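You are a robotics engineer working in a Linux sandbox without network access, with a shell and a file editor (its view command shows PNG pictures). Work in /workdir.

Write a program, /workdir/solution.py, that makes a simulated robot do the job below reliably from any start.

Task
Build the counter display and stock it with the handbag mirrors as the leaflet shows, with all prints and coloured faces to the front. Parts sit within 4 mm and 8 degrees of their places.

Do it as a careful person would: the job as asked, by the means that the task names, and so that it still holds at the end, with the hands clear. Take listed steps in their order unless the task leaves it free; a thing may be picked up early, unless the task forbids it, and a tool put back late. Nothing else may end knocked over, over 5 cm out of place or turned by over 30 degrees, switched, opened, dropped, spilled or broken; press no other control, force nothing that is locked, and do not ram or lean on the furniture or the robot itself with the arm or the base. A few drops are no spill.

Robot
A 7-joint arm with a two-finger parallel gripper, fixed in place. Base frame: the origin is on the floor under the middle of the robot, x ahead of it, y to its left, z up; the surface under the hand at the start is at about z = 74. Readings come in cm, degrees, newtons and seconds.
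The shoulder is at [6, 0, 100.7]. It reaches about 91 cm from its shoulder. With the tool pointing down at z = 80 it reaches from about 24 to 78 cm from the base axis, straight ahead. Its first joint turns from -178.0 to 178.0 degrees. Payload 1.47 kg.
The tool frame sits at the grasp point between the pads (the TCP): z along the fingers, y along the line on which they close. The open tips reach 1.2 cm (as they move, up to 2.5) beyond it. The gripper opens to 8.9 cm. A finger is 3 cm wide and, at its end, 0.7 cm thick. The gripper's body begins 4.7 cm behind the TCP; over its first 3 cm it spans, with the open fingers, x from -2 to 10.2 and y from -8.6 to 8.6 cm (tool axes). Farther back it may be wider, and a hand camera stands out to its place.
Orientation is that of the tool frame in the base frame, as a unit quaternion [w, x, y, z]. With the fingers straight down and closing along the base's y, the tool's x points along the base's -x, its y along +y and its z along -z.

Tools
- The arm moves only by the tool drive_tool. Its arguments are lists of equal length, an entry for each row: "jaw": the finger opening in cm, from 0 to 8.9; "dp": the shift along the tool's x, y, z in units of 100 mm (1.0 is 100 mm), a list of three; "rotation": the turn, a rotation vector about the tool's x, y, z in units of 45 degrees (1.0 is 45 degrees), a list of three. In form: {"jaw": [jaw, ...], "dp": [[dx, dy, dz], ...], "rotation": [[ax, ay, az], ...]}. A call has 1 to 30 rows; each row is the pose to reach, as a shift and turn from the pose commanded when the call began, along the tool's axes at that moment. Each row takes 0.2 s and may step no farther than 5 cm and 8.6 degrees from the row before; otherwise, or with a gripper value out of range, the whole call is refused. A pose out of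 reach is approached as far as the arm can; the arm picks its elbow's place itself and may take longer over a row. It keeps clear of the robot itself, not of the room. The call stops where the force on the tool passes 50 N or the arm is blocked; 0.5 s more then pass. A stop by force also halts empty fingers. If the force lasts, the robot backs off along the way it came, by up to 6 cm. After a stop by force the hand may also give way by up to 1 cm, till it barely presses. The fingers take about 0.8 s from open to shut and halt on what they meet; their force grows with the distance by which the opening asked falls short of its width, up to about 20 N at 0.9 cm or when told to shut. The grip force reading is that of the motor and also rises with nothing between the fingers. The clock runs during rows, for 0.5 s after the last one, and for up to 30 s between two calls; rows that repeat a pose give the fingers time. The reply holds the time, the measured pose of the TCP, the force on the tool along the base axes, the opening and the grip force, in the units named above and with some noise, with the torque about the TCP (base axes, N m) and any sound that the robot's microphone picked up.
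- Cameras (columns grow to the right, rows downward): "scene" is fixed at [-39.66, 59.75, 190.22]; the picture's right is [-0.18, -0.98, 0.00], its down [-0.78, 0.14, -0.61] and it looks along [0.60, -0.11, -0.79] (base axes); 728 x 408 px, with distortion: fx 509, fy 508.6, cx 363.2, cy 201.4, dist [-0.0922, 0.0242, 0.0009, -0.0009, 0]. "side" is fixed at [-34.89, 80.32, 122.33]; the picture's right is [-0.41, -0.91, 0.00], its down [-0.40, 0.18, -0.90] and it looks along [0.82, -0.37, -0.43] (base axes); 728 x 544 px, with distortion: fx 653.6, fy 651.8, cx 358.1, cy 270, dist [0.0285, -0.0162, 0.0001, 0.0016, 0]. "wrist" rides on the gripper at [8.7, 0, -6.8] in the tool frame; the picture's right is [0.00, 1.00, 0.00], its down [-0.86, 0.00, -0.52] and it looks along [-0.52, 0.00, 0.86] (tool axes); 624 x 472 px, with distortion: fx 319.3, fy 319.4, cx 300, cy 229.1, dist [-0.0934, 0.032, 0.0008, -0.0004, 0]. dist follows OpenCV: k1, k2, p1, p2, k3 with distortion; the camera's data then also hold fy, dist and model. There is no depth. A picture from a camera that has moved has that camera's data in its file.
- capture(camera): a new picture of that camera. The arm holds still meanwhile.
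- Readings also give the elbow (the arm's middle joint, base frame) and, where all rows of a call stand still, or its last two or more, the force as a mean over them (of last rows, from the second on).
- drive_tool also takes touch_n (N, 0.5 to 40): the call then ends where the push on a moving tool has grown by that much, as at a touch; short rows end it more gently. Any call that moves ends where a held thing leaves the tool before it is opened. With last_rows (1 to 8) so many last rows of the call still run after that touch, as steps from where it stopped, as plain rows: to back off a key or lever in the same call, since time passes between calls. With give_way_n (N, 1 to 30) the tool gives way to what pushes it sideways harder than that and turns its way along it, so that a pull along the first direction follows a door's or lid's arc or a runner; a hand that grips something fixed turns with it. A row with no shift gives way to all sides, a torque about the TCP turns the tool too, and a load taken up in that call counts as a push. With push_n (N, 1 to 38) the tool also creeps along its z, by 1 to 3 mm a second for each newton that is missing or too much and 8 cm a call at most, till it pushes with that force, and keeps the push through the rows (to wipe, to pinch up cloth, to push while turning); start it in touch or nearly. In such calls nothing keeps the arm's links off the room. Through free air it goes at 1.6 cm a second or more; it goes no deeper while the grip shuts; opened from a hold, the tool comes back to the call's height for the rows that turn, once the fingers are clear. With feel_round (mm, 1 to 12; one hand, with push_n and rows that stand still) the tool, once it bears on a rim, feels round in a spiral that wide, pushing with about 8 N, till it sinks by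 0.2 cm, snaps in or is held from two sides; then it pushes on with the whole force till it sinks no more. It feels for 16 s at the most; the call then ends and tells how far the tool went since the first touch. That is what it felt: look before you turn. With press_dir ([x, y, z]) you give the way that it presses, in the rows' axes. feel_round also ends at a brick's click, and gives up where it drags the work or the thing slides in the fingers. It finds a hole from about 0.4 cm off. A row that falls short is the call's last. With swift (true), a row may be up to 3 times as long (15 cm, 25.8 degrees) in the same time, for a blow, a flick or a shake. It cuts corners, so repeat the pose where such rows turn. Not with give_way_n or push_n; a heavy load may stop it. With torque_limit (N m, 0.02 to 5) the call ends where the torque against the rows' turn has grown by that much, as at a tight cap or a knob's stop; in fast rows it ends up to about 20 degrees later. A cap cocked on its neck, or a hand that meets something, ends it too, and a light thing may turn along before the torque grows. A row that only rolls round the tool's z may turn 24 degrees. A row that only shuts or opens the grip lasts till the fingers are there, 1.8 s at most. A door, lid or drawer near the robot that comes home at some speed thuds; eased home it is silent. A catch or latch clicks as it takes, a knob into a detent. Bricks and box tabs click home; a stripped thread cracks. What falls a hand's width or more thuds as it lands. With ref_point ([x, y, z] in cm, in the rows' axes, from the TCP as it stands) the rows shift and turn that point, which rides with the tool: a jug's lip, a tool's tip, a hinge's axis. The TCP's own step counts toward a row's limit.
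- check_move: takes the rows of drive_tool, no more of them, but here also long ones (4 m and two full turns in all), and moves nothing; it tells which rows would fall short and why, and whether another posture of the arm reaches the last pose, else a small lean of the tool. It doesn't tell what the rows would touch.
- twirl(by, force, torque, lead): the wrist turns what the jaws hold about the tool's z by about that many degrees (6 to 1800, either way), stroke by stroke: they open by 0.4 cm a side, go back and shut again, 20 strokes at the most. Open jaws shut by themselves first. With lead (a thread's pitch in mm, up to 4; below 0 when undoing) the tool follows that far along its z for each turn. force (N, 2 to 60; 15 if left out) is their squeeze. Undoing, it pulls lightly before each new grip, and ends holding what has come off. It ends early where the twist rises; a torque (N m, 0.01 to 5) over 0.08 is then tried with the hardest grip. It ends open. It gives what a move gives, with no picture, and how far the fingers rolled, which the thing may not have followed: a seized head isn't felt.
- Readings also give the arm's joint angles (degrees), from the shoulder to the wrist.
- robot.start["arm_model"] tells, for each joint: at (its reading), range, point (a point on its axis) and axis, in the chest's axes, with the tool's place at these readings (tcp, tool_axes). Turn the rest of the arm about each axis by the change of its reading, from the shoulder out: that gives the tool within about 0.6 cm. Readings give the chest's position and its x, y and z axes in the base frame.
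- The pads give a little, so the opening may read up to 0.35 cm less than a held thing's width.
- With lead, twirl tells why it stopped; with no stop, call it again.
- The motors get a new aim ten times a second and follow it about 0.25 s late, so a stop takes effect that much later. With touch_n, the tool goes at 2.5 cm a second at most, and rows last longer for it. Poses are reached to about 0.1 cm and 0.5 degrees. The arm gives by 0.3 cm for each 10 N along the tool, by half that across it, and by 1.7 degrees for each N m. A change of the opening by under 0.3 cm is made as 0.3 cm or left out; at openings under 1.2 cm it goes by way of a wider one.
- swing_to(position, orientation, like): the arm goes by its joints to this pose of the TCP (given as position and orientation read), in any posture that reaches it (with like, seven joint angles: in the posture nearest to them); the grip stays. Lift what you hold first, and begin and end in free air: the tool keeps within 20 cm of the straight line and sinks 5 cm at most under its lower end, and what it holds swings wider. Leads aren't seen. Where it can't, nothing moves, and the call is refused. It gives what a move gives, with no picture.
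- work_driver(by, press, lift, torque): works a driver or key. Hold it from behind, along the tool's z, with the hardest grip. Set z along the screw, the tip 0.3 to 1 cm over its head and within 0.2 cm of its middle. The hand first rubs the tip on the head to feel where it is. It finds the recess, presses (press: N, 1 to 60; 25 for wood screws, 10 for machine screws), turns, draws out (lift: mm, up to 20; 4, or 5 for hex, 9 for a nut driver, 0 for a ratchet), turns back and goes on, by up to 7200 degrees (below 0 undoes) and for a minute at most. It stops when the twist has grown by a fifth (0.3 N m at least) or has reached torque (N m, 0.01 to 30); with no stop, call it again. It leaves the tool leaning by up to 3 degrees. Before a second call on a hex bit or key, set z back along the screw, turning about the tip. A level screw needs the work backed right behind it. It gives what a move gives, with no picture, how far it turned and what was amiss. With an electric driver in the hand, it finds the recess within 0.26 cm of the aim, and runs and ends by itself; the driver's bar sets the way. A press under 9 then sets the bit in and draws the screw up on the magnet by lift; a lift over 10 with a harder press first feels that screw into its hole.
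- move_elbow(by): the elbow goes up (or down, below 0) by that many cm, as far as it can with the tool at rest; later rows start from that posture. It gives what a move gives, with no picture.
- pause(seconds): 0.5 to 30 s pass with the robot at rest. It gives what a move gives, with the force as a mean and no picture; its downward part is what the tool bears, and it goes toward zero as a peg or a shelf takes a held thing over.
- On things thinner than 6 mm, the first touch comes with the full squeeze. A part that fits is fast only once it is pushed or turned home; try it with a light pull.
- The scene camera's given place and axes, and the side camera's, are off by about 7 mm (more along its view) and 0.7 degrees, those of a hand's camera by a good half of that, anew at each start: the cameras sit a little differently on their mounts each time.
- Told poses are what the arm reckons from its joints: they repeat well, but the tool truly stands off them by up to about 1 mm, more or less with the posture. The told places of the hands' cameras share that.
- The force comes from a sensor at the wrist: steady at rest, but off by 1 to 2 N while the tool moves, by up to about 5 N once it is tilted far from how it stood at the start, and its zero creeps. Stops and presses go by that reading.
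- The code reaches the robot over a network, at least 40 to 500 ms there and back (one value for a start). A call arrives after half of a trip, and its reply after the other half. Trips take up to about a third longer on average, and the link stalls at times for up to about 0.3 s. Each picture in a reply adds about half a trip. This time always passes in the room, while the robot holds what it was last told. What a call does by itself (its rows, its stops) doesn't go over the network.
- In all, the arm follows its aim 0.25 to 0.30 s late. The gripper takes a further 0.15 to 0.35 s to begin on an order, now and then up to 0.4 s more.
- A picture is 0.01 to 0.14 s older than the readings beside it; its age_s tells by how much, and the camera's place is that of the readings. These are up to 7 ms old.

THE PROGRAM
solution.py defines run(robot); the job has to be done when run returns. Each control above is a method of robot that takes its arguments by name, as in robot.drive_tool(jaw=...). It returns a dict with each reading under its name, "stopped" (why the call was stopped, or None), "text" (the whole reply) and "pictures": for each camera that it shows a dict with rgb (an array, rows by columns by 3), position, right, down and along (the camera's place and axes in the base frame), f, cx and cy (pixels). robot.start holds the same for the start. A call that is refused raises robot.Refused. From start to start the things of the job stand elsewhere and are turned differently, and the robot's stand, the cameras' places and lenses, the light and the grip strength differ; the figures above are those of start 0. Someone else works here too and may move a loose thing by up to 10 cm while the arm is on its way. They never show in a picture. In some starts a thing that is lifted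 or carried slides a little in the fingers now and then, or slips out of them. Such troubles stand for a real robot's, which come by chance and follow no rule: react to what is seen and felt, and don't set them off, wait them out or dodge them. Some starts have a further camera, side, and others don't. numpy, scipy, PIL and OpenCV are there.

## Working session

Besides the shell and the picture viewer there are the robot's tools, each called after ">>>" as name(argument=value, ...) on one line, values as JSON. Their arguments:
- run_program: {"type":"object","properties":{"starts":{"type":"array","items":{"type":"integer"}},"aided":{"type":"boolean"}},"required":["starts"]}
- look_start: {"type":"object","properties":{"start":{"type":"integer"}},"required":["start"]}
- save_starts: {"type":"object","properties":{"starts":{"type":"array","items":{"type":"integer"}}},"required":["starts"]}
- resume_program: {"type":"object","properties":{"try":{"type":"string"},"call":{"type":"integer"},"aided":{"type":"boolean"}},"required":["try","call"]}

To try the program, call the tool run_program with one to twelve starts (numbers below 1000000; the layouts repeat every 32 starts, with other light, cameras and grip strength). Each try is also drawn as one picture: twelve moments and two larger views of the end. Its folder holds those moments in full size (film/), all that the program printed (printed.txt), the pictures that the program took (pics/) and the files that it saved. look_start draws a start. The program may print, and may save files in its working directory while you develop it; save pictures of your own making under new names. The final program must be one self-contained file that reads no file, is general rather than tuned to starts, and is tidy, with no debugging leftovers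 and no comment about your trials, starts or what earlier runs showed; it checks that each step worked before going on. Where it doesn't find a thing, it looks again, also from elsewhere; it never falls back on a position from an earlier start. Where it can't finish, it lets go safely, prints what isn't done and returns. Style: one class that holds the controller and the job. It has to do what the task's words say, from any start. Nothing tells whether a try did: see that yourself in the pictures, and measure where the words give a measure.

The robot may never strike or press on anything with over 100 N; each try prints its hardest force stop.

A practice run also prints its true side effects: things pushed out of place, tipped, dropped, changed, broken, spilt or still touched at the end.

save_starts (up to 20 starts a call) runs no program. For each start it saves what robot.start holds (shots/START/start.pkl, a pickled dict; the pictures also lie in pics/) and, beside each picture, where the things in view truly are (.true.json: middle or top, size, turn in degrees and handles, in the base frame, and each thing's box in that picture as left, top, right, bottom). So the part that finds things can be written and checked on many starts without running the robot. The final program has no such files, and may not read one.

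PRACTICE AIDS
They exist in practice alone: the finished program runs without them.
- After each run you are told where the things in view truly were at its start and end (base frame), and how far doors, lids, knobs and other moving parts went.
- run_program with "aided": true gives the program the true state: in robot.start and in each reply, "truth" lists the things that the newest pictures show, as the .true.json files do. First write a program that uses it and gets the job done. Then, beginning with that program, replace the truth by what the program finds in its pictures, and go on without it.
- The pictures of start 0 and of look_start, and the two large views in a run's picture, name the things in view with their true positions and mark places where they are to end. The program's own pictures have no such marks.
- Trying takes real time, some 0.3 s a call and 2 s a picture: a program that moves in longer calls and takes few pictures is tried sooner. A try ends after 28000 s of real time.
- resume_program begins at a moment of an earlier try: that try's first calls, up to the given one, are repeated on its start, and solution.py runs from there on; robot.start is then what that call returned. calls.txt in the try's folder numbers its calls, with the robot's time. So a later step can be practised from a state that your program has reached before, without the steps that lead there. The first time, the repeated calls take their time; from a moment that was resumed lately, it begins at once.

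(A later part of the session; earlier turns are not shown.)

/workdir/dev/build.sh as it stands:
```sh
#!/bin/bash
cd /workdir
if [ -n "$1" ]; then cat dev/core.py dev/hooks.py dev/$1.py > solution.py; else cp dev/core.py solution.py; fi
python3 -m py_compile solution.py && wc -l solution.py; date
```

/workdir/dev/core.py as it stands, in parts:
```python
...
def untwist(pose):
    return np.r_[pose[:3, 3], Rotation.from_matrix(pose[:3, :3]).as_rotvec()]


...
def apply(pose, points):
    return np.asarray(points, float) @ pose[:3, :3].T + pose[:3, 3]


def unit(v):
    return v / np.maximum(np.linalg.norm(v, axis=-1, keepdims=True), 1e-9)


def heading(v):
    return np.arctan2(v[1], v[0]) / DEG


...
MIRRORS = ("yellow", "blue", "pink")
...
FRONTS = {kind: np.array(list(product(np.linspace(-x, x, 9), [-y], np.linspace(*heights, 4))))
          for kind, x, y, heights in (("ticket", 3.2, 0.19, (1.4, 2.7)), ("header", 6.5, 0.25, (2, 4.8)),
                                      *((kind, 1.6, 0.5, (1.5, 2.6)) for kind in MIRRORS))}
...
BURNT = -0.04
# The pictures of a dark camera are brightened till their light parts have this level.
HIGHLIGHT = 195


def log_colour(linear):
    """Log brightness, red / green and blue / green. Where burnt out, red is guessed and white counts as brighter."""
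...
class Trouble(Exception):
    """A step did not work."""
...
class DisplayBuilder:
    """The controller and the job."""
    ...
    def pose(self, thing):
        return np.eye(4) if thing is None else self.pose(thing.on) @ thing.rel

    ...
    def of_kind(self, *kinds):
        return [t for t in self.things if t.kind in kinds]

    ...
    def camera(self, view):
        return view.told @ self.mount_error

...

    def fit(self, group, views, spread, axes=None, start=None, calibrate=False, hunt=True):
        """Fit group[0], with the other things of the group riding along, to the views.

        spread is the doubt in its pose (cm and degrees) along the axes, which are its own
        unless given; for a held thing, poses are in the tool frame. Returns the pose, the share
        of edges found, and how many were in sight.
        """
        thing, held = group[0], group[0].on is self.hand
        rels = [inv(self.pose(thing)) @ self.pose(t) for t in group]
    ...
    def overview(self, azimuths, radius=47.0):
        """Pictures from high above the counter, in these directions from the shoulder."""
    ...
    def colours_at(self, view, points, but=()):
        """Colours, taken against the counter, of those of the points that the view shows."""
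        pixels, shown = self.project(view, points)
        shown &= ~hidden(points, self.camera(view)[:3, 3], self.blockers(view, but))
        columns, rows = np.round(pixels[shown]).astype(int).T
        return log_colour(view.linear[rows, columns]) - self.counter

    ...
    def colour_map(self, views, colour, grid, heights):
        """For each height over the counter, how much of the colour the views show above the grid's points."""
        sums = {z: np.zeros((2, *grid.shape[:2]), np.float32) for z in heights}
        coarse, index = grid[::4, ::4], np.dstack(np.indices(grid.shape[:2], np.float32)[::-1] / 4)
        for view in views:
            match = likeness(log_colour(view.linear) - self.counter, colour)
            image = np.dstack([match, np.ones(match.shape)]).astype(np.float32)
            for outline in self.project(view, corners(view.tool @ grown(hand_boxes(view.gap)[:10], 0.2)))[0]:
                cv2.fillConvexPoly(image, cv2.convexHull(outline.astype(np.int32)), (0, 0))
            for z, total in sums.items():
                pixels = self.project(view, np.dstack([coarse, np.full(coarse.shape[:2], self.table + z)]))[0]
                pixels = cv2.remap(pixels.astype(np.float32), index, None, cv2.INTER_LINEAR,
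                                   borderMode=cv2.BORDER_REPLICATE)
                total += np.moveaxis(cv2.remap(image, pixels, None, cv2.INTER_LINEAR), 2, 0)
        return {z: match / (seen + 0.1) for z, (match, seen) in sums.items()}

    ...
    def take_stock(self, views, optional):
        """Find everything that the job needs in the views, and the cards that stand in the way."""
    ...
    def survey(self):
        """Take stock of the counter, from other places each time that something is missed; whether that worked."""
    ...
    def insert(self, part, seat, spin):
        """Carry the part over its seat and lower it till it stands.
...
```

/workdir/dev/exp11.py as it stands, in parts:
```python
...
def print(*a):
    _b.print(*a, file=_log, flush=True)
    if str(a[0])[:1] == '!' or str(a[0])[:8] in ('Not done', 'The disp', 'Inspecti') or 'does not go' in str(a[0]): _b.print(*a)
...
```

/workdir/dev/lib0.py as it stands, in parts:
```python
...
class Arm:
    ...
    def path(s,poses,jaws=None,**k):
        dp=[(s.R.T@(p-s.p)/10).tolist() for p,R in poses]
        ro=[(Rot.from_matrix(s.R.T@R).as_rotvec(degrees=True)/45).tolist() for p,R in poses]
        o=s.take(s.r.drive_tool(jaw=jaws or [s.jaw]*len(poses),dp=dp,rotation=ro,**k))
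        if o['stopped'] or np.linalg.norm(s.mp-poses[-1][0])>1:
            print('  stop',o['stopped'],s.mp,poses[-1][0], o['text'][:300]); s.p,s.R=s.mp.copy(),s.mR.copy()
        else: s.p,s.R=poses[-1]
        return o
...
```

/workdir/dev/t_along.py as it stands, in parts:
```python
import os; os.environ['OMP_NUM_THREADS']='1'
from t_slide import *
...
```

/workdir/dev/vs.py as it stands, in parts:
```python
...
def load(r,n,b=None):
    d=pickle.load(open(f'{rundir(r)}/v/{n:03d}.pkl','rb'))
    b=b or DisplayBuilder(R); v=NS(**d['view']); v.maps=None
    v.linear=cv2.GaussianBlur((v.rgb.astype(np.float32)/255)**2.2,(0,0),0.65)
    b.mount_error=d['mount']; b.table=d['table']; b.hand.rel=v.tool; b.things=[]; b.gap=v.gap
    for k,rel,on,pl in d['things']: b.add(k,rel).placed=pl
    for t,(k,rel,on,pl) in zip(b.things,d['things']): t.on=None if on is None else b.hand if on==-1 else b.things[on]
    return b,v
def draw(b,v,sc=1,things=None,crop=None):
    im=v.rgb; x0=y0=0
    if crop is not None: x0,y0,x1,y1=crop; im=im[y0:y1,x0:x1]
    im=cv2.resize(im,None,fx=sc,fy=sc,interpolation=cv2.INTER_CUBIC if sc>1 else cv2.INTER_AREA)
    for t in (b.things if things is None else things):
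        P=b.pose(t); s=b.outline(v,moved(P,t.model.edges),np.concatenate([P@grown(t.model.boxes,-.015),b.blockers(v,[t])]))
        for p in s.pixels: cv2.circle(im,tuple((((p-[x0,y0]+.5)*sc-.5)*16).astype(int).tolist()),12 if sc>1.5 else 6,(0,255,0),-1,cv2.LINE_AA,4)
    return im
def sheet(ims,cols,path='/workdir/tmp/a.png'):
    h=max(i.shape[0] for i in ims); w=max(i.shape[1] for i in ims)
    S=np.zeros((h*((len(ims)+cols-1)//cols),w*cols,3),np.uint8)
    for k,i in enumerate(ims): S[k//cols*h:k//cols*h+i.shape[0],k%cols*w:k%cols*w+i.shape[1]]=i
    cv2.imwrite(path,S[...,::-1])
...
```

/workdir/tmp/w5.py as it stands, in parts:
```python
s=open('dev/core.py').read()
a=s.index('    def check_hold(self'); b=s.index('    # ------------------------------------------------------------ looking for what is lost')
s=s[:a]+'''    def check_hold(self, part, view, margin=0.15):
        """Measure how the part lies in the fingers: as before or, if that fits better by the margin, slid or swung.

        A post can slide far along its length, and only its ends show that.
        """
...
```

```bash
cd /workdir && sed -n 625,792p dev/core.py; ls -d runs/*_start{126,158,190,30,62,94,222,254,286} 2>/dev/null; df -h /workdir | tail -1
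```

```text
    def set_jaw(self, opening):
        self.jaw = float(opening)
        self.follow([self.aim])

    def clearance(self, poses, obstacles, gap=None, load=None):
        """Smallest gap between the obstacles and the hand, with its load, at these poses."""
        body = hand_boxes(self.gap if gap is None else gap)
        if load is None:
            load = [t.rel @ t.model.solid for t in self.riders(self.hand)]
        body = np.concatenate([body, *load])
        return gap_between((np.array(poses)[:, None] @ body).reshape(-1, 4, 4), obstacles)

    def link_clearance(self, postures, obstacles):
        boxes = []
        for joints in postures:
            points = self.forward(joints)[1]
            boxes += [beam(points[3], points[4], 6.5), beam(points[4], points[6], 5.0)]
        return gap_between(np.array(boxes), obstacles)

    def raised(self, pose, joints, height):
        """The pose lifted to a height, and drawn in or pushed out as far as the elbow's range needs."""
        if pose[2, 3] > height - 1:
            return pose, joints
        relief = unit((apply(pose, FLANGE) - self.shoulder) * [1, 1, 0]) * np.sign(joints[3] - 2.0)
        for draw in range(0, 28, 3):
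            lifted = frame(*relief * draw + [0, 0, height - pose[2, 3]]) @ pose
            found = self.inverse(lifted, joints)
            if found is not None and min(joints[3] - 0.05, 0.5) < found[3] < max(joints[3], 2.7):
                return lifted, found
        return None, None

    def rise(self):
        """Lift the hand off whatever it is close to."""
        if self.clearance([self.tool], self.obstacles()) < 4:
            pose = self.raised(self.aim, self.joints, self.aim[2, 3] + 6)[0]
            if pose is not None:
                self.glide(pose, 1.0)

    def ascents(self, pose, joints, heights, obstacles):
        """For each height, the way up from the pose or None: straight up to a bend, and on to the top."""
        gap = self.clearance([pose], obstacles)
        need, bend = min(1.5, gap - 0.3, 0.4 * gap), pose
        for height in heights:
            top, found = self.raised(pose, joints, height)
            if top is None or self.clearance(between(bend, top, np.linspace(0, 1, 14)), obstacles) < need:
                yield None
                continue
            bend = top if np.allclose(top[:2], pose[:2]) else bend
            yield SimpleNamespace(bend=bend, top=top, joints=found)

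    def route(self, goal, end, lift=True):
        """The ways up from the tool and from the goal to the lowest clear swing."""
        obstacles, best = self.obstacles(), (0.0, None)
        heights = np.arange(4 * (min(self.tool[2, 3], goal[2, 3]) // 4), self.table + 56, 4.0)
        for up, down in zip(self.ascents(self.tool, self.joints, heights * lift, obstacles),
                            self.ascents(goal, end, heights, obstacles)):
            if up is None or down is None:
                continue
            count = 3 + int(np.abs((down.joints - up.joints) * SWEEP).max() / 0.03)
            postures = np.linspace(up.joints, down.joints, count)
            room = min(self.clearance([self.forward(q)[0] for q in postures], obstacles),
                       self.link_clearance(postures[::3], obstacles) + 1)
            if room > 4.0:
                return up, down
            if room > best[0] + 0.5:
                best = room, (up, down)
        if best[1] is None:
            raise NoWay("there is no clear way")
        return best[1]

    def swing(self, goal, end):
        """Go by the joints, in legs short enough to stay close to the planned arc; False if stopped."""
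        begin, done = self.joints, 0.0
        leg = 1 / (int(np.abs((end - begin) * SWEEP).max() / (65 * DEG)) + 1)
        while done < 0.999:
            joints = begin + (end - begin) * min(1, done + leg)
            pose = goal if done + leg > 0.999 else self.forward(joints)[0]
            x, y, z, w = Rotation.from_matrix(pose[:3, :3]).as_quat().tolist()
            try:
                self.take_reply(self.robot.swing_to(position=pose[:3, 3].tolist(), orientation=[w, x, y, z],
                                                    like=(joints / DEG).tolist()))
            except self.robot.Refused:
                leg /= 2
                if leg < 0.03:
                    raise NoWay("the arm cannot swing that way") from None
                continue
            self.aim, done = self.tool if self.stopped else pose, done + leg
            self.check_grip()
            if self.stopped:
                return False
        return True

    def travel(self, goal):
        """Bring the hand to the goal, clear of everything that is known."""
        end = self.posture(goal)
        if end is None:
            raise NoWay("a pose is out of reach")
        obstacles, going = self.obstacles(), True
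        need = min(2.0, self.clearance([self.tool, goal], obstacles) - 0.3)
        if np.abs(end - self.joints).max() > 35 * DEG or \
                self.clearance(between(self.tool, goal, np.linspace(0, 1, 20)), obstacles) < need:
            up, down = self.route(goal, end)
            while going and up.top is not self.tool:
                stage = up.top if up.bend is self.tool else up.bend
                going = self.glide(stage)
                up, down = self.route(goal, end, lift=apart(self.tool, stage)[0] < 1.0)
            going = going and self.swing(down.top, down.joints) and (down.bend is down.top or self.glide(down.bend))
        if not (going and self.glide(goal)) or apart(self.tool, goal)[0] > 1.0:
            raise Trouble(f"the arm did not arrive ({self.stopped})")

    # ------------------------------------------------------------ pictures and model fitting

    def snap(self):
        """A picture of the hand camera, whose told place also gives the finest reading of the tool's pose."""
        picture, told = self.robot.capture(camera="wrist")["pictures"]["wrist"], np.eye(4)
        u, _, vt = np.linalg.svd(np.array([picture["right"], picture["down"], picture["along"]]).T)
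        told[:3] = np.c_[u @ vt, picture["position"]]
        self.hand.rel = told @ inv(MOUNT)
        rgb = cv2.convertScaleAbs(np.asarray(picture["rgb"]), alpha=self.gain)
        return SimpleNamespace(
            rgb=rgb, linear=cv2.GaussianBlur((rgb.astype(np.float32) / 255) ** 2.2, (0, 0), 0.65), told=told,
            tool=self.tool, gap=self.gap, focal=np.array([picture["f"], picture.get("fy", picture["f"])]),
            centre=np.array([picture["cx"], picture["cy"]]), dist=picture.get("dist", np.zeros(5)), maps=None)

    def camera(self, view):
        return view.told @ self.mount_error

    def project(self, view, points, border=3):
        """Pixels of the points, and which of them are in the picture."""
        local = apply(inv(self.camera(view)), points)
        x, y = (local[..., k] / np.maximum(local[..., 2], 0.1) for k in (0, 1))
        k1, k2, p1, p2 = view.dist[:4]
        r = np.minimum(x * x + y * y, 4)
        gain = 1 + k1 * r + k2 * r * r
        pixels = np.stack([x * gain + 2 * p1 * x * y + p2 * (r + 2 * x * x),
                           y * gain + p1 * (r + 2 * y * y) + 2 * p2 * x * y], -1) * view.focal + view.centre
        size = np.array(view.rgb.shape[1::-1])
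        return pixels, (local[..., 2] > 1) & ((pixels > border) & (pixels < size - 1 - border)).all(-1)

    def blockers(self, view, but=()):
        """Boxes that hide things in this view."""
        boxes = [view.tool @ grown(hand_boxes(view.gap)[:-2], 0.12)]
        for thing in self.known():
            if not any(thing is b for b in but):
                boxes.append(view.tool @ thing.rel @ grown(thing.model.solid, 0.08) if thing.on is self.hand
                             else self.pose(thing) @ grown(thing.model.boxes, 0.08))
        return np.concatenate(boxes)

    def outline(self, view, edges, boxes):
        """The edge samples that the view shows: points, pixels, normals and pixel gradients."""
        camera = self.camera(view)
        points = edges[:, :3] + edges[:, 6:] * unit(np.cross(edges[:, 3:6], edges[:, :3] - camera[:3, 3]))
        pixels, shown = self.project(view, points, 5)
        along = self.project(view, points + 0.01 * edges[:, 3:6])[0] - pixels
        scale = 0.01 * view.focal[0] / np.linalg.norm(points - camera[:3, 3], axis=1)
        shown &= np.linalg.norm(along, axis=1) > 0.2 * scale
        shown[shown] = ~hidden(points[shown], camera[:3, 3], boxes)
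        points, pixels, normals = points[shown], pixels[shown], unit(along[shown]) @ [[0, 1], [-1, 0]]
        trust = np.ones(len(points))
        if len(points):
            i, j = cKDTree(pixels).query_pairs(7, output_type="ndarray").T
            across = np.abs(((pixels[i] - pixels[j]) * normals[i]).sum(1))
            crowded = (np.abs((normals[i] * normals[j]).sum(1)) > 0.97) & (across > 0.5) & (across < 2.8)
            trust[np.r_[i[crowded], j[crowded]]] = 0.2
        slope = np.stack([self.project(view, points + 0.01 * axis)[0] - pixels for axis in np.eye(3)], 2) / 0.01
        return SimpleNamespace(points=points, pixels=pixels, normals=normals, slope=slope, trust=trust,
                               say=np.ones(len(points)))

runs/027_start126
runs/030_start158
runs/050_start190
/dev/vda        252G   31G   51G  38% /
```

```bash
cd /workdir && cat runs/067_start318/pics/051_wrist.json | head -c 900; echo; cat > dev/t_318.py <<'E'
"""replay the survey of a run from its pictures; log the tints read"""
import sys, glob, json, pickle, numpy as np, cv2
sys.path.insert(0,'/workdir/dev')
import core as C
from core import *
np.set_printoptions(precision=2, suppress=True, linewidth=170)
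class Fake:
    class Refused(Exception): pass
    def __init__(s,d):
        s.files=sorted(glob.glob(d+'/pics/*_wrist.png'))
        s.start=pickle.load(open('/workdir/shots/16/start.pkl','rb'))
        s.start['pictures']['wrist']=s.read(s.files.pop(0))
    def read(s,f):
        j=json.load(open(f[:-3]+'json')); j['rgb']=cv2.imread(f)[...,::-1].copy(); return j
    def capture(s,camera):
        s.f=s.files.pop(0); return {'pictures':{'wrist':s.read(s.f)}}
class B(DisplayBuilder):
    def travel(s,g): pass
    def glide(s,*a,**k): return True
    def face_at(s,part,pose,views,names):
        r=super().face_at(part,pose,views,names)
        if part.kind in MIRRORS:
            cos=[-unit(s.camera(v)[:3,3]-pose[:3,3])@pose[:3,1] for v in views]
            col=np.vstack([s.colours_at(v,apply(pose,FRONTS[part.kind]),[part]) for v,c in zip(views,cos) if c>0.2]+[np.zeros((0,3))])
            if len(col): print('  ',len(views),pose[:2,3],'yaw %4.0f'%heading(pose[:,0]),np.array(cos),len(col),col.mean(0),r)
        return r
if __name__=='__main__':
    r=Fake(sys.argv[1]); b=B(r); print(b.survey(), r.f)
    print([(t.kind,b.pose(t)[:2,3].round(1).tolist(),round(heading(b.pose(t)[:,0]))) for t in b.of_kind(*MIRRORS)])
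E
time python3 dev/t_318.py runs/067_start318
```

```text
{"position": [30.79, 16.93, 102.68], "right": [0.0235, 0.9997, -0.0007], "down": [0.9848, -0.0231, 0.172], "along": [0.1719, -0.0047, -0.9851], "f": 319.3, "cx": 300.0, "cy": 229.1, "fy": 319.4, "dist": [-0.0934, 0.032, 0.0008, -0.0004, 0], "model": "radial", "age_s": 0.037}
Survey: the mirror rack is not to be seen.
Survey: the plan is not to be seen.
Survey: the sign rack is not to be seen.
False runs/067_start318/pics/085_wrist.png
[('pink', [26.7, 24.3], -88), ('pink', [30.9, 24.4], -88), ('pink', [35.0, 24.5], -88), ('pink', [26.9, 16.8], -88), ('pink', [31.1, 16.9], -88), ('pink', [35.3, 17.0], -88), ('pink', [27.1, 9.3], -88), ('pink', [31.3, 9.4], -88), ('pink', [35.5, 9.5], -88)]
real	0m20.827s
user	0m28.917s
sys	0m0.624s
```

```bash
cd /workdir && head -3 runs/067_start318/printed.txt; python3 - <<'E'
import sys; sys.path.insert(0,'dev')
from t_318 import *
class B2(B):
    def fit(s,group,views,spread,*a,**k):
        r=super().fit(group,views,spread,*a,**k)
        if group[0].kind in('mirror rack','base'): print(group[0].kind,len(views),'share %.2f'%r.share,r.count,r.pose[:3,3],round(heading(r.pose[:,0])),untwist(s.mount_error)*[1,1,1,57,57,57])
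        return r
r=Fake('runs/067_start318'); b=B2(r)
v=b.overview(range(-55,96,30),47); print(r.f,b.gain)
try: b.take_stock(v,())
except Trouble as e: print(e)
import vs
vs.sheet([x.rgb for x in v],3)
E
```

```text
Yellow mirror of the top row: there is no way to bring a yellow.
Blue mirror of the top row: the blue is not in its place.
Blue mirror of the top row: the blue is not in its place.
runs/067_start318/pics/022_wrist.png 1.0
base 6 share 0.44 731 [ 47.54 -11.92  73.94] 92 [0. 0. 0. 0. 0. 0.]
base 6 share 0.36 685 [ 47.96 -11.87  73.96] -88 [0. 0. 0. 0. 0. 0.]
base 6 share 0.87 696 [ 47.38 -11.56  73.93] 92 [-0.21 -0.07 -0.32  0.04 -0.09  0.66]
mirror rack 6 share 0.25 3502 [ 49.9  -41.04  74.  ] -94 [-0.21 -0.07 -0.32  0.04 -0.09  0.66]
mirror rack 6 share 0.28 1235 [63.79 83.71 73.99] 120 [-0.21 -0.07 -0.32  0.04 -0.09  0.66]
mirror rack 6 share 0.35 1753 [66.87 73.51 74.01] 86 [-0.21 -0.07 -0.32  0.04 -0.09  0.66]
mirror rack 6 share 0.18 3187 [79.88 43.27 73.99] 179 [-0.21 -0.07 -0.32  0.04 -0.09  0.66]
mirror rack 6 share 0.19 2237 [19.32 45.49 74.01] 179 [-0.21 -0.07 -0.32  0.04 -0.09  0.66]
mirror rack 6 share 0.27 3003 [14.34 50.98 73.98] 89 [-0.21 -0.07 -0.32  0.04 -0.09  0.66]
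mirror rack 6 share 0.24 3265 [ 53.99 -41.43  73.99] -65 [-0.21 -0.07 -0.32  0.04 -0.09  0.66]
mirror rack 6 share 0.30 2667 [65.6  65.13 74.  ] -90 [-0.21 -0.07 -0.32  0.04 -0.09  0.66]
the mirror rack is not to be seen
```

View /workdir/tmp/a.png

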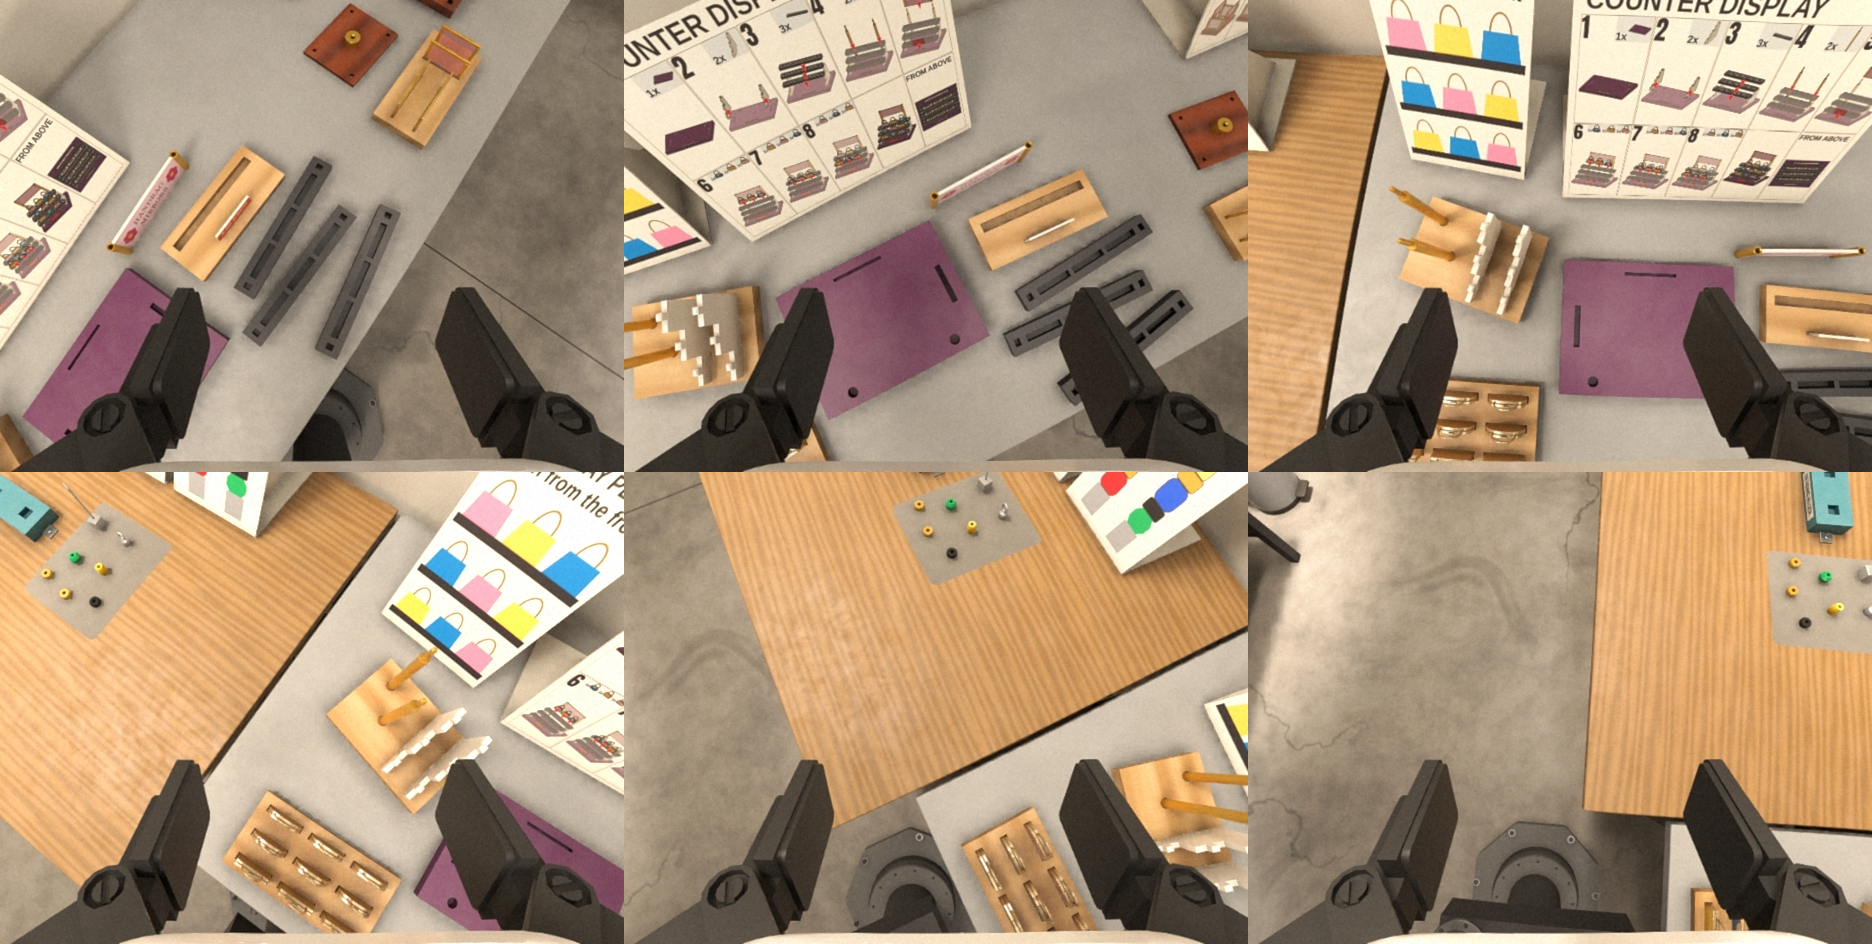

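```bash
cd /workdir && python3 - <<'E'
import sys; sys.path.insert(0,'dev')
from t_318 import *
class B2(B):
    def propose(s,thing,*a):
        r=super().propose(thing,*a)
        print(thing.kind,[(round(float(sc),2),p[:2,3].round().tolist()) for sc,p in r]); return r
    def locate(s,thing,views):
        r=super().locate(thing,views); print('  ->',r,thing.rel[:3,3],round(heading(thing.rel[:,0]))); return r
r=Fake('runs/067_start318'); b=B2(r); print(b.shoulder,b.gap)
v=b.overview(range(-55,96,30),47)
try: b.take_stock(v,())
except Trouble as e: print(e)
E
diff runs/067_start318/solution.py dev/core.py && echo same; python3 -c "
import pickle,glob
for s in (0,16,30):
    d=pickle.load(open(f'/workdir/shots/{s}/start.pkl','rb')); print(s,d['chest position'],d['arm_model']['point'][1])"
```

```text
[  6.02   0.01 100.71] 8.88
base [(0.88, [48.0, -12.0])]
  -> True [ 47.38 -11.56  73.93] 92
leaflet [(0.89, [69.0, -18.0])]
  -> True [ 68.68 -17.84  74.14] -87
plan [(0.8, [72.0, 20.0]), (0.61, [14.0, 16.0]), (0.54, [74.0, 26.0]), (0.49, [19.0, 28.0])]
  -> True [13.94 16.07 74.  ] -27
parts rack [(0.66, [56.0, 16.0]), (0.65, [50.0, -41.0]), (0.63, [81.0, 44.0]), (0.57, [14.0, 49.0]), (0.53, [52.0, 18.0]), (0.52, [64.0, 84.0]), (0.48, [60.0, 21.0]), (0.47, [83.0, 48.0])]
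  -> True [56.13 16.32 73.83] -105
mirror rack [(0.68, [50.0, -41.0]), (0.6, [64.0, 84.0]), (0.55, [68.0, 73.0]), (0.55, [80.0, 44.0]), (0.54, [20.0, 46.0]), (0.5, [14.0, 50.0]), (0.48, [54.0, -42.0]), (0.48, [65.0, 66.0])]
  -> False [   0.    0. -100.] 0
the mirror rack is not to be seen
same
0 [0.0, 0.01, 100.7] [6.0, 0.0, 0.0]
16 [0.02, 0.01, 100.71] [6.0, 0.0, 0.0]
30 [0.01, 0.0, 100.71] [6.0, 0.0, 0.0]
```

```bash
cd /workdir && cat > dev/exp13.py <<'E'
class Dev2(Dev):
    def propose(s, thing, *a):
        r = super().propose(thing, *a)
        print('  propose', thing.kind, [(round(float(sc), 2), p[:2, 3].round().tolist()) for sc, p in r]); return r
    def face_at(s, part, pose, views, names):
        r = super().face_at(part, pose, views, names)
        cos = [-unit(s.camera(v)[:3, 3] - pose[:3, 3]) @ pose[:3, 1] for v in views]
        col = np.vstack([s.colours_at(v, apply(pose, FRONTS[part.kind]), [part]) for v, c in zip(views, cos) if c > 0.2] + [np.zeros((0, 3))])
        if len(col): print('   face', part.kind, len(views), pose[:2, 3].round(1), 'yaw %4.0f' % heading(pose[:, 0]), np.round(cos, 2), len(col), col.mean(0).round(2), r)
        return r
def run(robot):
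    b = Dev2(robot); b.survey()
    print('!', [(t.kind, b.pose(t)[:2, 3].round(1).tolist(), round(heading(b.pose(t)[:, 0]))) for t in b.of_kind('plan', 'leaflet', *MIRRORS)])
E
dev/build.sh exp13; grep -n "locate" runs/027_start126/log.txt runs/050_start190/log.txt
```

```text
1988 solution.py
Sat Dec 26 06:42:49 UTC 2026
runs/050_start190/log.txt:1:  locate base True [47.7, -10.65, 74.03, 0.02, -0.1, 92.71] 12.7s
runs/050_start190/log.txt:2:  locate leaflet True [69.11, -16.51, 74.42, -0.17, -0.04, -85.67] 4.2s
runs/050_start190/log.txt:3:  locate plan True [71.11, 21.32, 74.23, -0.57, -0.09, -97.17] 3.8s
runs/050_start190/log.txt:4:  locate parts rack True [55.87, 17.37, 73.97, 0.17, -0.07, -104.23] 22.6s
runs/050_start190/log.txt:5:  locate mirror rack True [31.02, 17.12, 73.97, -0.01, -0.04, 92.2] 16.1s
runs/050_start190/log.txt:6:  locate sign rack True [51.32, -40.1, 74.0, -0.03, -0.03, -90.6] 10.1s
runs/050_start190/log.txt:7:  locate step True [27.25, -43.82, 73.98, 0.04, -0.01, -80.05] 5.3s
runs/050_start190/log.txt:8:  locate step True [41.84, -43.99, 74.06, -0.08, 0.04, 95.24] 6.0s
runs/050_start190/log.txt:9:  locate step True [35.24, -39.21, 74.03, -0.03, -0.04, -91.5] 4.0s
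runs/050_start190/log.txt:10:  locate header True [61.41, -34.02, 74.09, 0.17, -0.27, -84.99] 2.8sgrep: runs/027_start126/log.txt: No such file or directory
```

>>> run_program(starts=[318], aided=true)

```text
start 318: the program ran to its end; ended at 81 s after 40 calls; force stops 0; side effects: none; picture: runs/068_start318/film.png
truly, at the start (base frame, cm): display base middle [47.5, -11.0, 75.0], turned 92.0 degrees; stepped side middle [55.4, 15.0, 80.4], turned -105.0 degrees; sign post middle [55.8, 20.6, 84.3], turned 75.0 degrees; stepped side middle [54.1, 10.1, 80.4], turned -105.0 degrees; sign post middle [61.3, 22.4, 84.3], turned 75.0 degrees; slotted step middle [26.8, -44.0, 74.9], turned -81.0 degrees; slotted step middle [34.8, -39.5, 74.9], turned -92.0 degrees; slotted step middle [41.4, -44.3, 74.9], turned -85.0 degrees; header sign middle [61.0, -34.5, 76.7], turned -85.0 degrees; price ticket middle [48.4, -40.5, 76.5], turned -91.0 degrees; handbag mirror middle [26.6, 24.2, 77.6], turned -88.0 degrees; handbag mirror middle [30.8, 24.4, 77.6], turned -88.0 degrees; handbag mirror middle [35.0, 24.5, 77.6], turned -88.0 degrees; handbag mirror middle [31.1, 16.9, 77.6], turned -88.0 degrees; handbag mirror middle [35.2, 17.0, 77.6], turned -88.0 degrees; handbag mirror middle [26.9, 16.7, 77.6], turned -88.0 degrees
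truly, at the end (base frame, cm): display base middle [47.5, -11.0, 75.0], turned 92.0 degrees; stepped side middle [55.4, 15.0, 80.4], turned -105.0 degrees; sign post middle [55.8, 20.6, 84.3], turned 75.0 degrees; stepped side middle [54.1, 10.1, 80.4], turned -105.0 degrees; sign post middle [61.3, 22.4, 84.3], turned 75.0 degrees; slotted step middle [26.8, -44.0, 74.9], turned -81.0 degrees; slotted step middle [34.8, -39.5, 74.9], turned -92.0 degrees; slotted step middle [41.4, -44.3, 74.9], turned -85.0 degrees; header sign middle [61.0, -34.5, 76.7], turned -85.0 degrees; price ticket middle [48.4, -40.5, 76.5], turned -91.0 degrees; handbag mirror middle [26.6, 24.2, 77.6], turned -88.0 degrees; handbag mirror middle [30.8, 24.4, 77.6], turned -88.0 degrees; handbag mirror middle [35.0, 24.5, 77.6], turned -88.0 degrees; handbag mirror middle [31.1, 16.9, 77.6], turned -88.0 degrees; handbag mirror middle [35.2, 17.0, 77.6], turned -88.0 degrees; handbag mirror middle [26.9, 16.7, 77.6], turned -88.0 degrees
! [('leaflet', [68.9, -17.1], -86), ('plan', [71.1, 20.7], -98), ('yellow', [26.6, 24.2], -88), ('blue', [30.8, 24.4], -88), ('pink', [35.0, 24.5], -88), ('yellow', [26.9, 16.7], -88), ('blue', [31.1, 16.9], -88), ('pink', [35.3, 17.0], -88), ('yellow', [27.1, 9.2], -88), ('blue', [31.3, 9.4], -88), ('pink', [35.5, 9.5], -88)]
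```

```bash
cd /workdir && grep -n "face\|propose plan\|propose leaf\|locate" runs/068_start318/log.txt | cut -c1-200; python3 - <<'E'
import sys; sys.path.insert(0,'dev')
from t_318 import *
import vs
class B2(B):
    def fit(s,group,views,spread,*a,**k):
        r=super().fit(group,views,spread,*a,**k)
        if group[0].kind in('plan','leaflet'): print(group[0].kind,len(views),'share %.2f'%r.share,r.count,r.pose[:3,3],round(heading(r.pose[:,0])))
        return r
    def locate(s,thing,views):
        if thing.kind=='parts rack': raise Trouble('x')
        return super().locate(thing,views)
for d in ('068_start318','067_start318'):
    r=Fake('runs/'+d); b=B2(r)
    v=b.overview(range(-55,96,30),47)
    try: b.take_stock(v,())
    except Trouble as e: print(e)
vs.sheet([vs.draw(b,x,1,b.of_kind('plan','leaflet')) for x in v],3)
E
```

```text
2:  locate base True [47.37, -11.54, 73.93, 0.05, -0.04, 91.59] 1.3s
3:  propose leaflet [(0.89, [69.0, -18.0])]
4:  locate leaflet True [68.67, -17.82, 74.14, -0.28, 0.18, -86.85] 0.4s
5:  propose plan [(0.79, [72.0, 20.0]), (0.58, [16.0, 15.0]), (0.55, [74.0, 26.0]), (0.5, [6.0, 18.0])]
6:  locate plan True [71.38, 19.97, 73.99, -0.85, 0.26, -98.21] 0.6s
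8:  locate parts rack True [56.1, 16.37, 73.82, -0.13, 0.22, -105.36] 2.5s
10:  locate mirror rack True [31.29, 16.6, 73.96, -0.04, 0.03, -88.94] 1.8s
12:  locate sign rack True [50.4, -41.03, 73.81, -0.01, 0.14, -91.78] 0.8s
14:  locate step True [26.28, -44.27, 73.86, 0.15, 0.12, -81.14] 1.0s
16:  locate step True [40.86, -44.74, 73.88, 0.1, -0.11, 94.13] 0.9s
18:  locate step True [34.35, -39.84, 73.89, 0.09, -0.12, 87.38] 0.8s
20:  locate header True [60.63, -35.21, 73.79, 0.05, -0.04, -86.17] 1.1s
36:   face ticket 1 [ 48.5 -40.5] yaw  -91 [0.53] 36 [-1.54  1.68 -0.52] ticket
38:   face header 1 [ 61.1 -34.6] yaw  -85 [0.53] 36 [-0.73  0.79  0.21] header
40:   face pink 1 [26.6 24.2] yaw  -88 [0.39] 36 [-1.15  0.62 -1.85] yellow
41:   face pink 1 [30.8 24.4] yaw  -88 [0.51] 36 [-1.56 -0.04  0.1 ] blue
42:   face pink 1 [35.  24.5] yaw  -88 [0.6] 36 [-1.06  0.82 -0.28] pink
43:   face pink 1 [26.9 16.7] yaw  -88 [0.41] 36 [-1.24  0.62 -1.86] yellow
44:   face pink 1 [31.1 16.9] yaw  -88 [0.53] 36 [-1.66 -0.06  0.1 ] blue
45:   face pink 1 [35.3 17. ] yaw  -88 [0.62] 36 [-1.04  0.71 -0.34] pink
46:   face pink 1 [27.1  9.2] yaw  -88 [0.4] 36 [-1.26  0.63 -1.81] yellow
47:   face pink 1 [31.3  9.4] yaw  -88 [0.52] 36 [-2.14 -0.05  0.07] blue
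48:   face pink 1 [35.5  9.5] yaw  -88 [0.61] 36 [-1.14  0.79 -0.28] pink
leaflet 6 share 0.92 272 [ 68.67 -17.81  74.14] -87
plan 6 share 0.80 185 [71.38 19.97 73.99] -98
plan 6 share 0.57 40 [15.78 15.45 73.99] -34
plan 6 share 0.23 172 [74.2  26.43 74.  ] -100
plan 6 share 0.71 33 [ 5.46 18.88 73.99] -4
x
leaflet 6 share 0.93 274 [ 68.68 -17.84  74.14] -87
plan 6 share 0.81 185 [71.4  19.91 74.  ] -98
plan 6 share 0.92 62 [13.94 16.07 74.  ] -27
plan 6 share 0.36 170 [74.41 26.43 73.93] -97
plan 6 share 0.29 110 [20.63 27.88 74.04] -97
x
```

View /workdir/tmp/a.png

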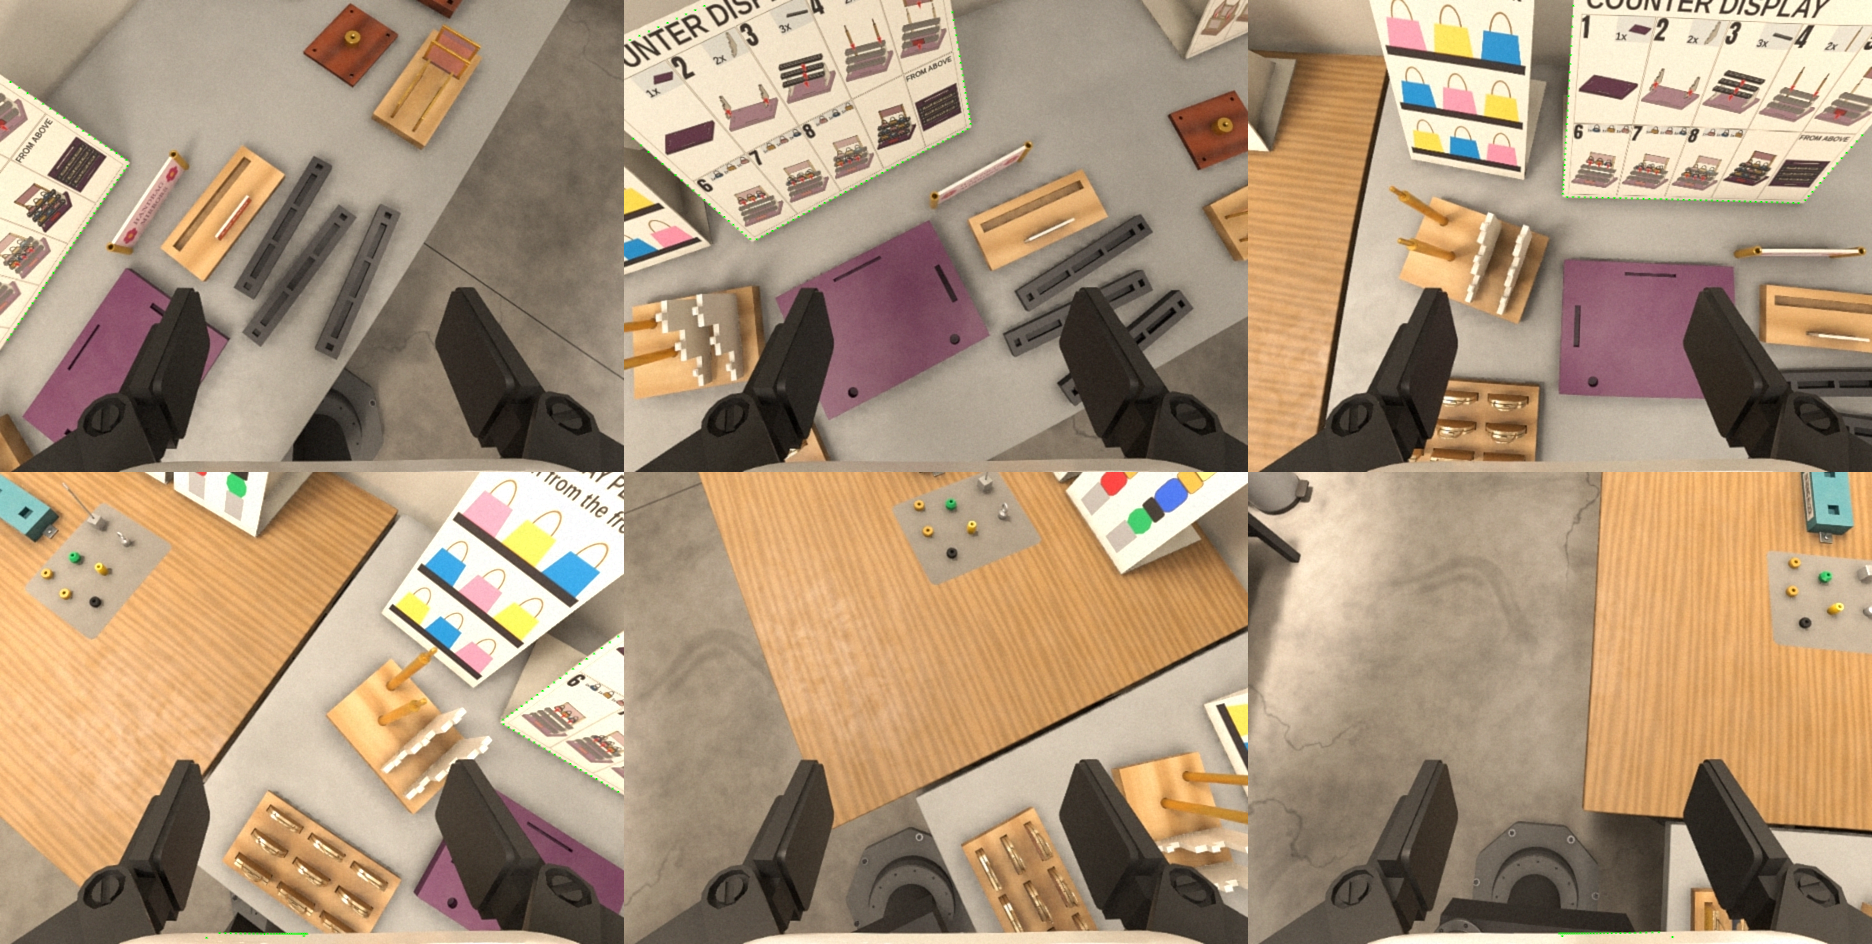

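```bash
cd /workdir; python3 - <<'E'
import glob,cv2,numpy as np,json
ims=[];rows=[]
fs=sorted(glob.glob('runs/06[57]_start*'))+sorted(glob.glob('runs/05[01]_start*'))+sorted(glob.glob('runs/04[4]_start*'))+sorted(glob.glob('runs/030_start*'))
for d in fs:
    p=sorted(glob.glob(d+'/pics/*_wrist.png'))
    if len(p)<20: continue
    # the rim is the edge that stays put in all pictures
    G=np.array([cv2.Sobel(cv2.GaussianBlur(cv2.imread(f,0)[380:].astype(np.float32),(0,0),1),cv2.CV_32F,0,1) for f in p[::6]])
    m=np.median(np.abs(G),0)[:,280:330].mean(1)
    rows.append(380+m.argmax())
    ims.append(np.median([cv2.imread(f)[400:] for f in p[::12]],0).astype(np.uint8))
print(sorted(rows))
o=np.argsort(rows); cv2.imwrite('tmp/a.png',np.vstack([ims[i] for i in list(o[:4])+list(o[-2:])]))
E
```

```text
[np.int64(382), np.int64(382), np.int64(382), np.int64(383), np.int64(384), np.int64(385), np.int64(385), np.int64(385), np.int64(387), np.int64(390), np.int64(392), np.int64(393), np.int64(394), np.int64(396), np.int64(399), np.int64(402), np.int64(402), np.int64(406), np.int64(413), np.int64(413), np.int64(415), np.int64(418), np.int64(428), np.int64(434), np.int64(443), np.int64(444), np.int64(444), np.int64(446), np.int64(447), np.int64(448), np.int64(452), np.int64(452), np.int64(452), np.int64(452), np.int64(453), np.int64(453), np.int64(453), np.int64(454), np.int64(454), np.int64(454), np.int64(454), np.int64(455), np.int64(455), np.int64(456), np.int64(456), np.int64(456), np.int64(456), np.int64(456), np.int64(456), np.int64(458), np.int64(458), np.int64(459), np.int64(460), np.int64(461), np.int64(461), np.int64(461), np.int64(461), np.int64(462), np.int64(465), np.int64(465), np.int64(466), np.int64(466), np.int64(466), np.int64(467), np.int64(468), np.int64(468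), np.int64(469), np.int64(469), np.int64(469), np.int64(470), np.int64(470), np.int64(470)]
```

View /workdir/tmp/a.png

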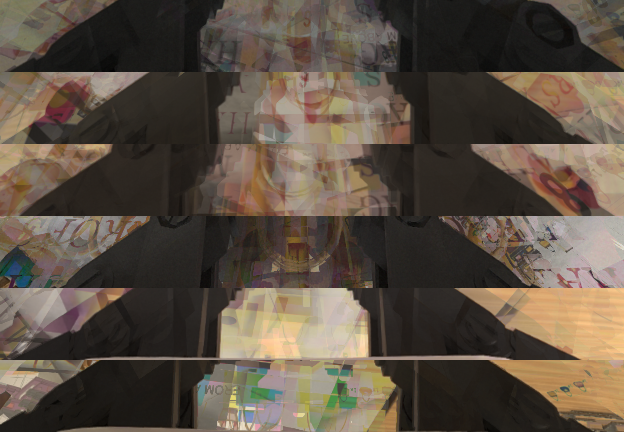

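```bash
cd /workdir && python3 - <<'E'
s=open('dev/core.py').read()
s=s.replace("""# The pictures of a dark camera are brightened till their light parts have this level.
HIGHLIGHT = 195
""","""# The pictures of a dark camera are brightened till their light parts have this level.
HIGHLIGHT = 195
# The white body of the gripper may show in so many last rows of a picture.
BODY_ROWS = 48
""")
s=s.replace("""            image = np.dstack([match, np.ones(match.shape)]).astype(np.float32)
""","""            image = np.dstack([match, np.ones(match.shape)]).astype(np.float32)
            image[-BODY_ROWS:] = 0
""")
open('dev/core.py','w').write(s)
E
cat > dev/t_survey.py <<'E'
"""replay the first survey of many runs; record the options of each locate and the faces read"""
import os; os.environ['OMP_NUM_THREADS']=os.environ['OPENBLAS_NUM_THREADS']='1'
import sys; sys.path.insert(0,'/workdir/dev')
from t_318 import *
cv2.setNumThreads(1)
class B2(B):
    def propose(s,thing,*a):
        r=super().propose(thing,*a); s.props=r; return r
    def fit(s,group,views,spread,*a,**k):
        r=super().fit(group,views,spread,*a,**k)
        if s.fits is not None and not k.get('calibrate'): s.fits.append(r)
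        return r
    fits=None
    def locate(s,thing,views):
        s.fits=[]; r=super().locate(thing,views); k=len(s.fits)//max(1,len(s.props))
        s.rec.append((thing.kind,r,thing.rel,[(f.share,f.count,float(s.props[i//k][0]),f.pose) for i,f in enumerate(s.fits)])); s.fits=None; return r
    def face_at(s,part,pose,views,names):
        r=DisplayBuilder.face_at(s,part,pose,views,names)
        cos=[-unit(s.camera(v)[:3,3]-pose[:3,3])@pose[:3,1] for v in views]
        col=np.vstack([s.colours_at(v,apply(pose,FRONTS[part.kind]),[part]) for v,c in zip(views,cos) if c>0.2]+[np.zeros((0,3))])
        if r: s.faces.append((names[0],max(cos),len(views),len(col),col.mean(0),r))
        return r
def one(d):
    try:
        r=Fake(d); b=B2(r); b.rec=[]; b.faces=[]; err=None
        try: b.take_stock(b.overview(range(-55,96,30),47),())
        except Trouble as e: err=str(e)
        return d,err,b.rec,b.faces,[(t.kind,b.pose(t)) for t in b.things]
    except Exception as e: return d,'EXC '+repr(e),[],[],[]
if __name__=='__main__':
    from multiprocessing import Pool
    ds=[d for p in sys.argv[2:] for d in sorted(glob.glob(f'/workdir/runs/{p}'))]
    out=[]
    with Pool(2) as P:
        for x in P.imap(one,ds):
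            out.append(x); pickle.dump(out,open(sys.argv[1],'wb'))
            if x[1]: print(x[0],x[1],flush=True)
    print(len(out),'done')
E
ls runs | cut -d_ -f1 | uniq -c | awk '{printf "%s:%s ",$2,$1}'; echo; for d in runs/0{21,23,26,27,29,30,44,50,51,65,67}_start*; do ls $d/pics 2>/dev/null| wc -l; done | tr '\n' ' '
```

```text
002:1 004:1 005:1 006:1 007:1 008:1 009:1 010:1 011:1 012:1 013:1 014:10 015:6 016:8 017:12 018:6 019:6 020:6 021:6 022:4 023:6 024:6 025:6 026:12 027:12 028:1 029:12 030:12 031:2 032:6 033:6 034:12 035:1 036:1 037:1 038:1 039:1 040:1 041:1 042:8 043:6 044:12 049:1 050:12 051:12 053:2 054:1 055:1 056:1 057:1 065:12 066:4 067:12 068:1 
0 0 0 0 0 0 0 0 0 0 0 0 0 0 0 0 0 0 0 0 0 0 0 0 0 0 0 0 0 0 0 0 0 0 0 0 308 256 256 256 256 256 258 276 362 256 256 280 270 344 310 280 282 256 256 326 256 276 274 280 290 304 272 320 272 264 336 284 264 44 264 264 266 266 300 266 320 280 278 264 306 264 282 342 356 272 290 264 264 264 284 1900 312 264 292 298 320 278 340 284 266 554 264 304 318 264 264 284 264 322 264 266 274 270 336 316 268 264 286 270 
```

```bash
cd /workdir && time timeout 570 python3 dev/t_survey.py tmp/sv1.pkl '067_*' '065_*' '051_*' '050_*' 2>&1 | tail -20
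```

```text
/workdir/runs/067_start318 the mirror rack is not to be seen
/workdir/runs/065_start309 the step is not to be seen
/workdir/runs/051_start299 the front of a pink is not to be seen
48 done
real	6m30.732s
user	12m25.618s
sys	0m6.420s
```

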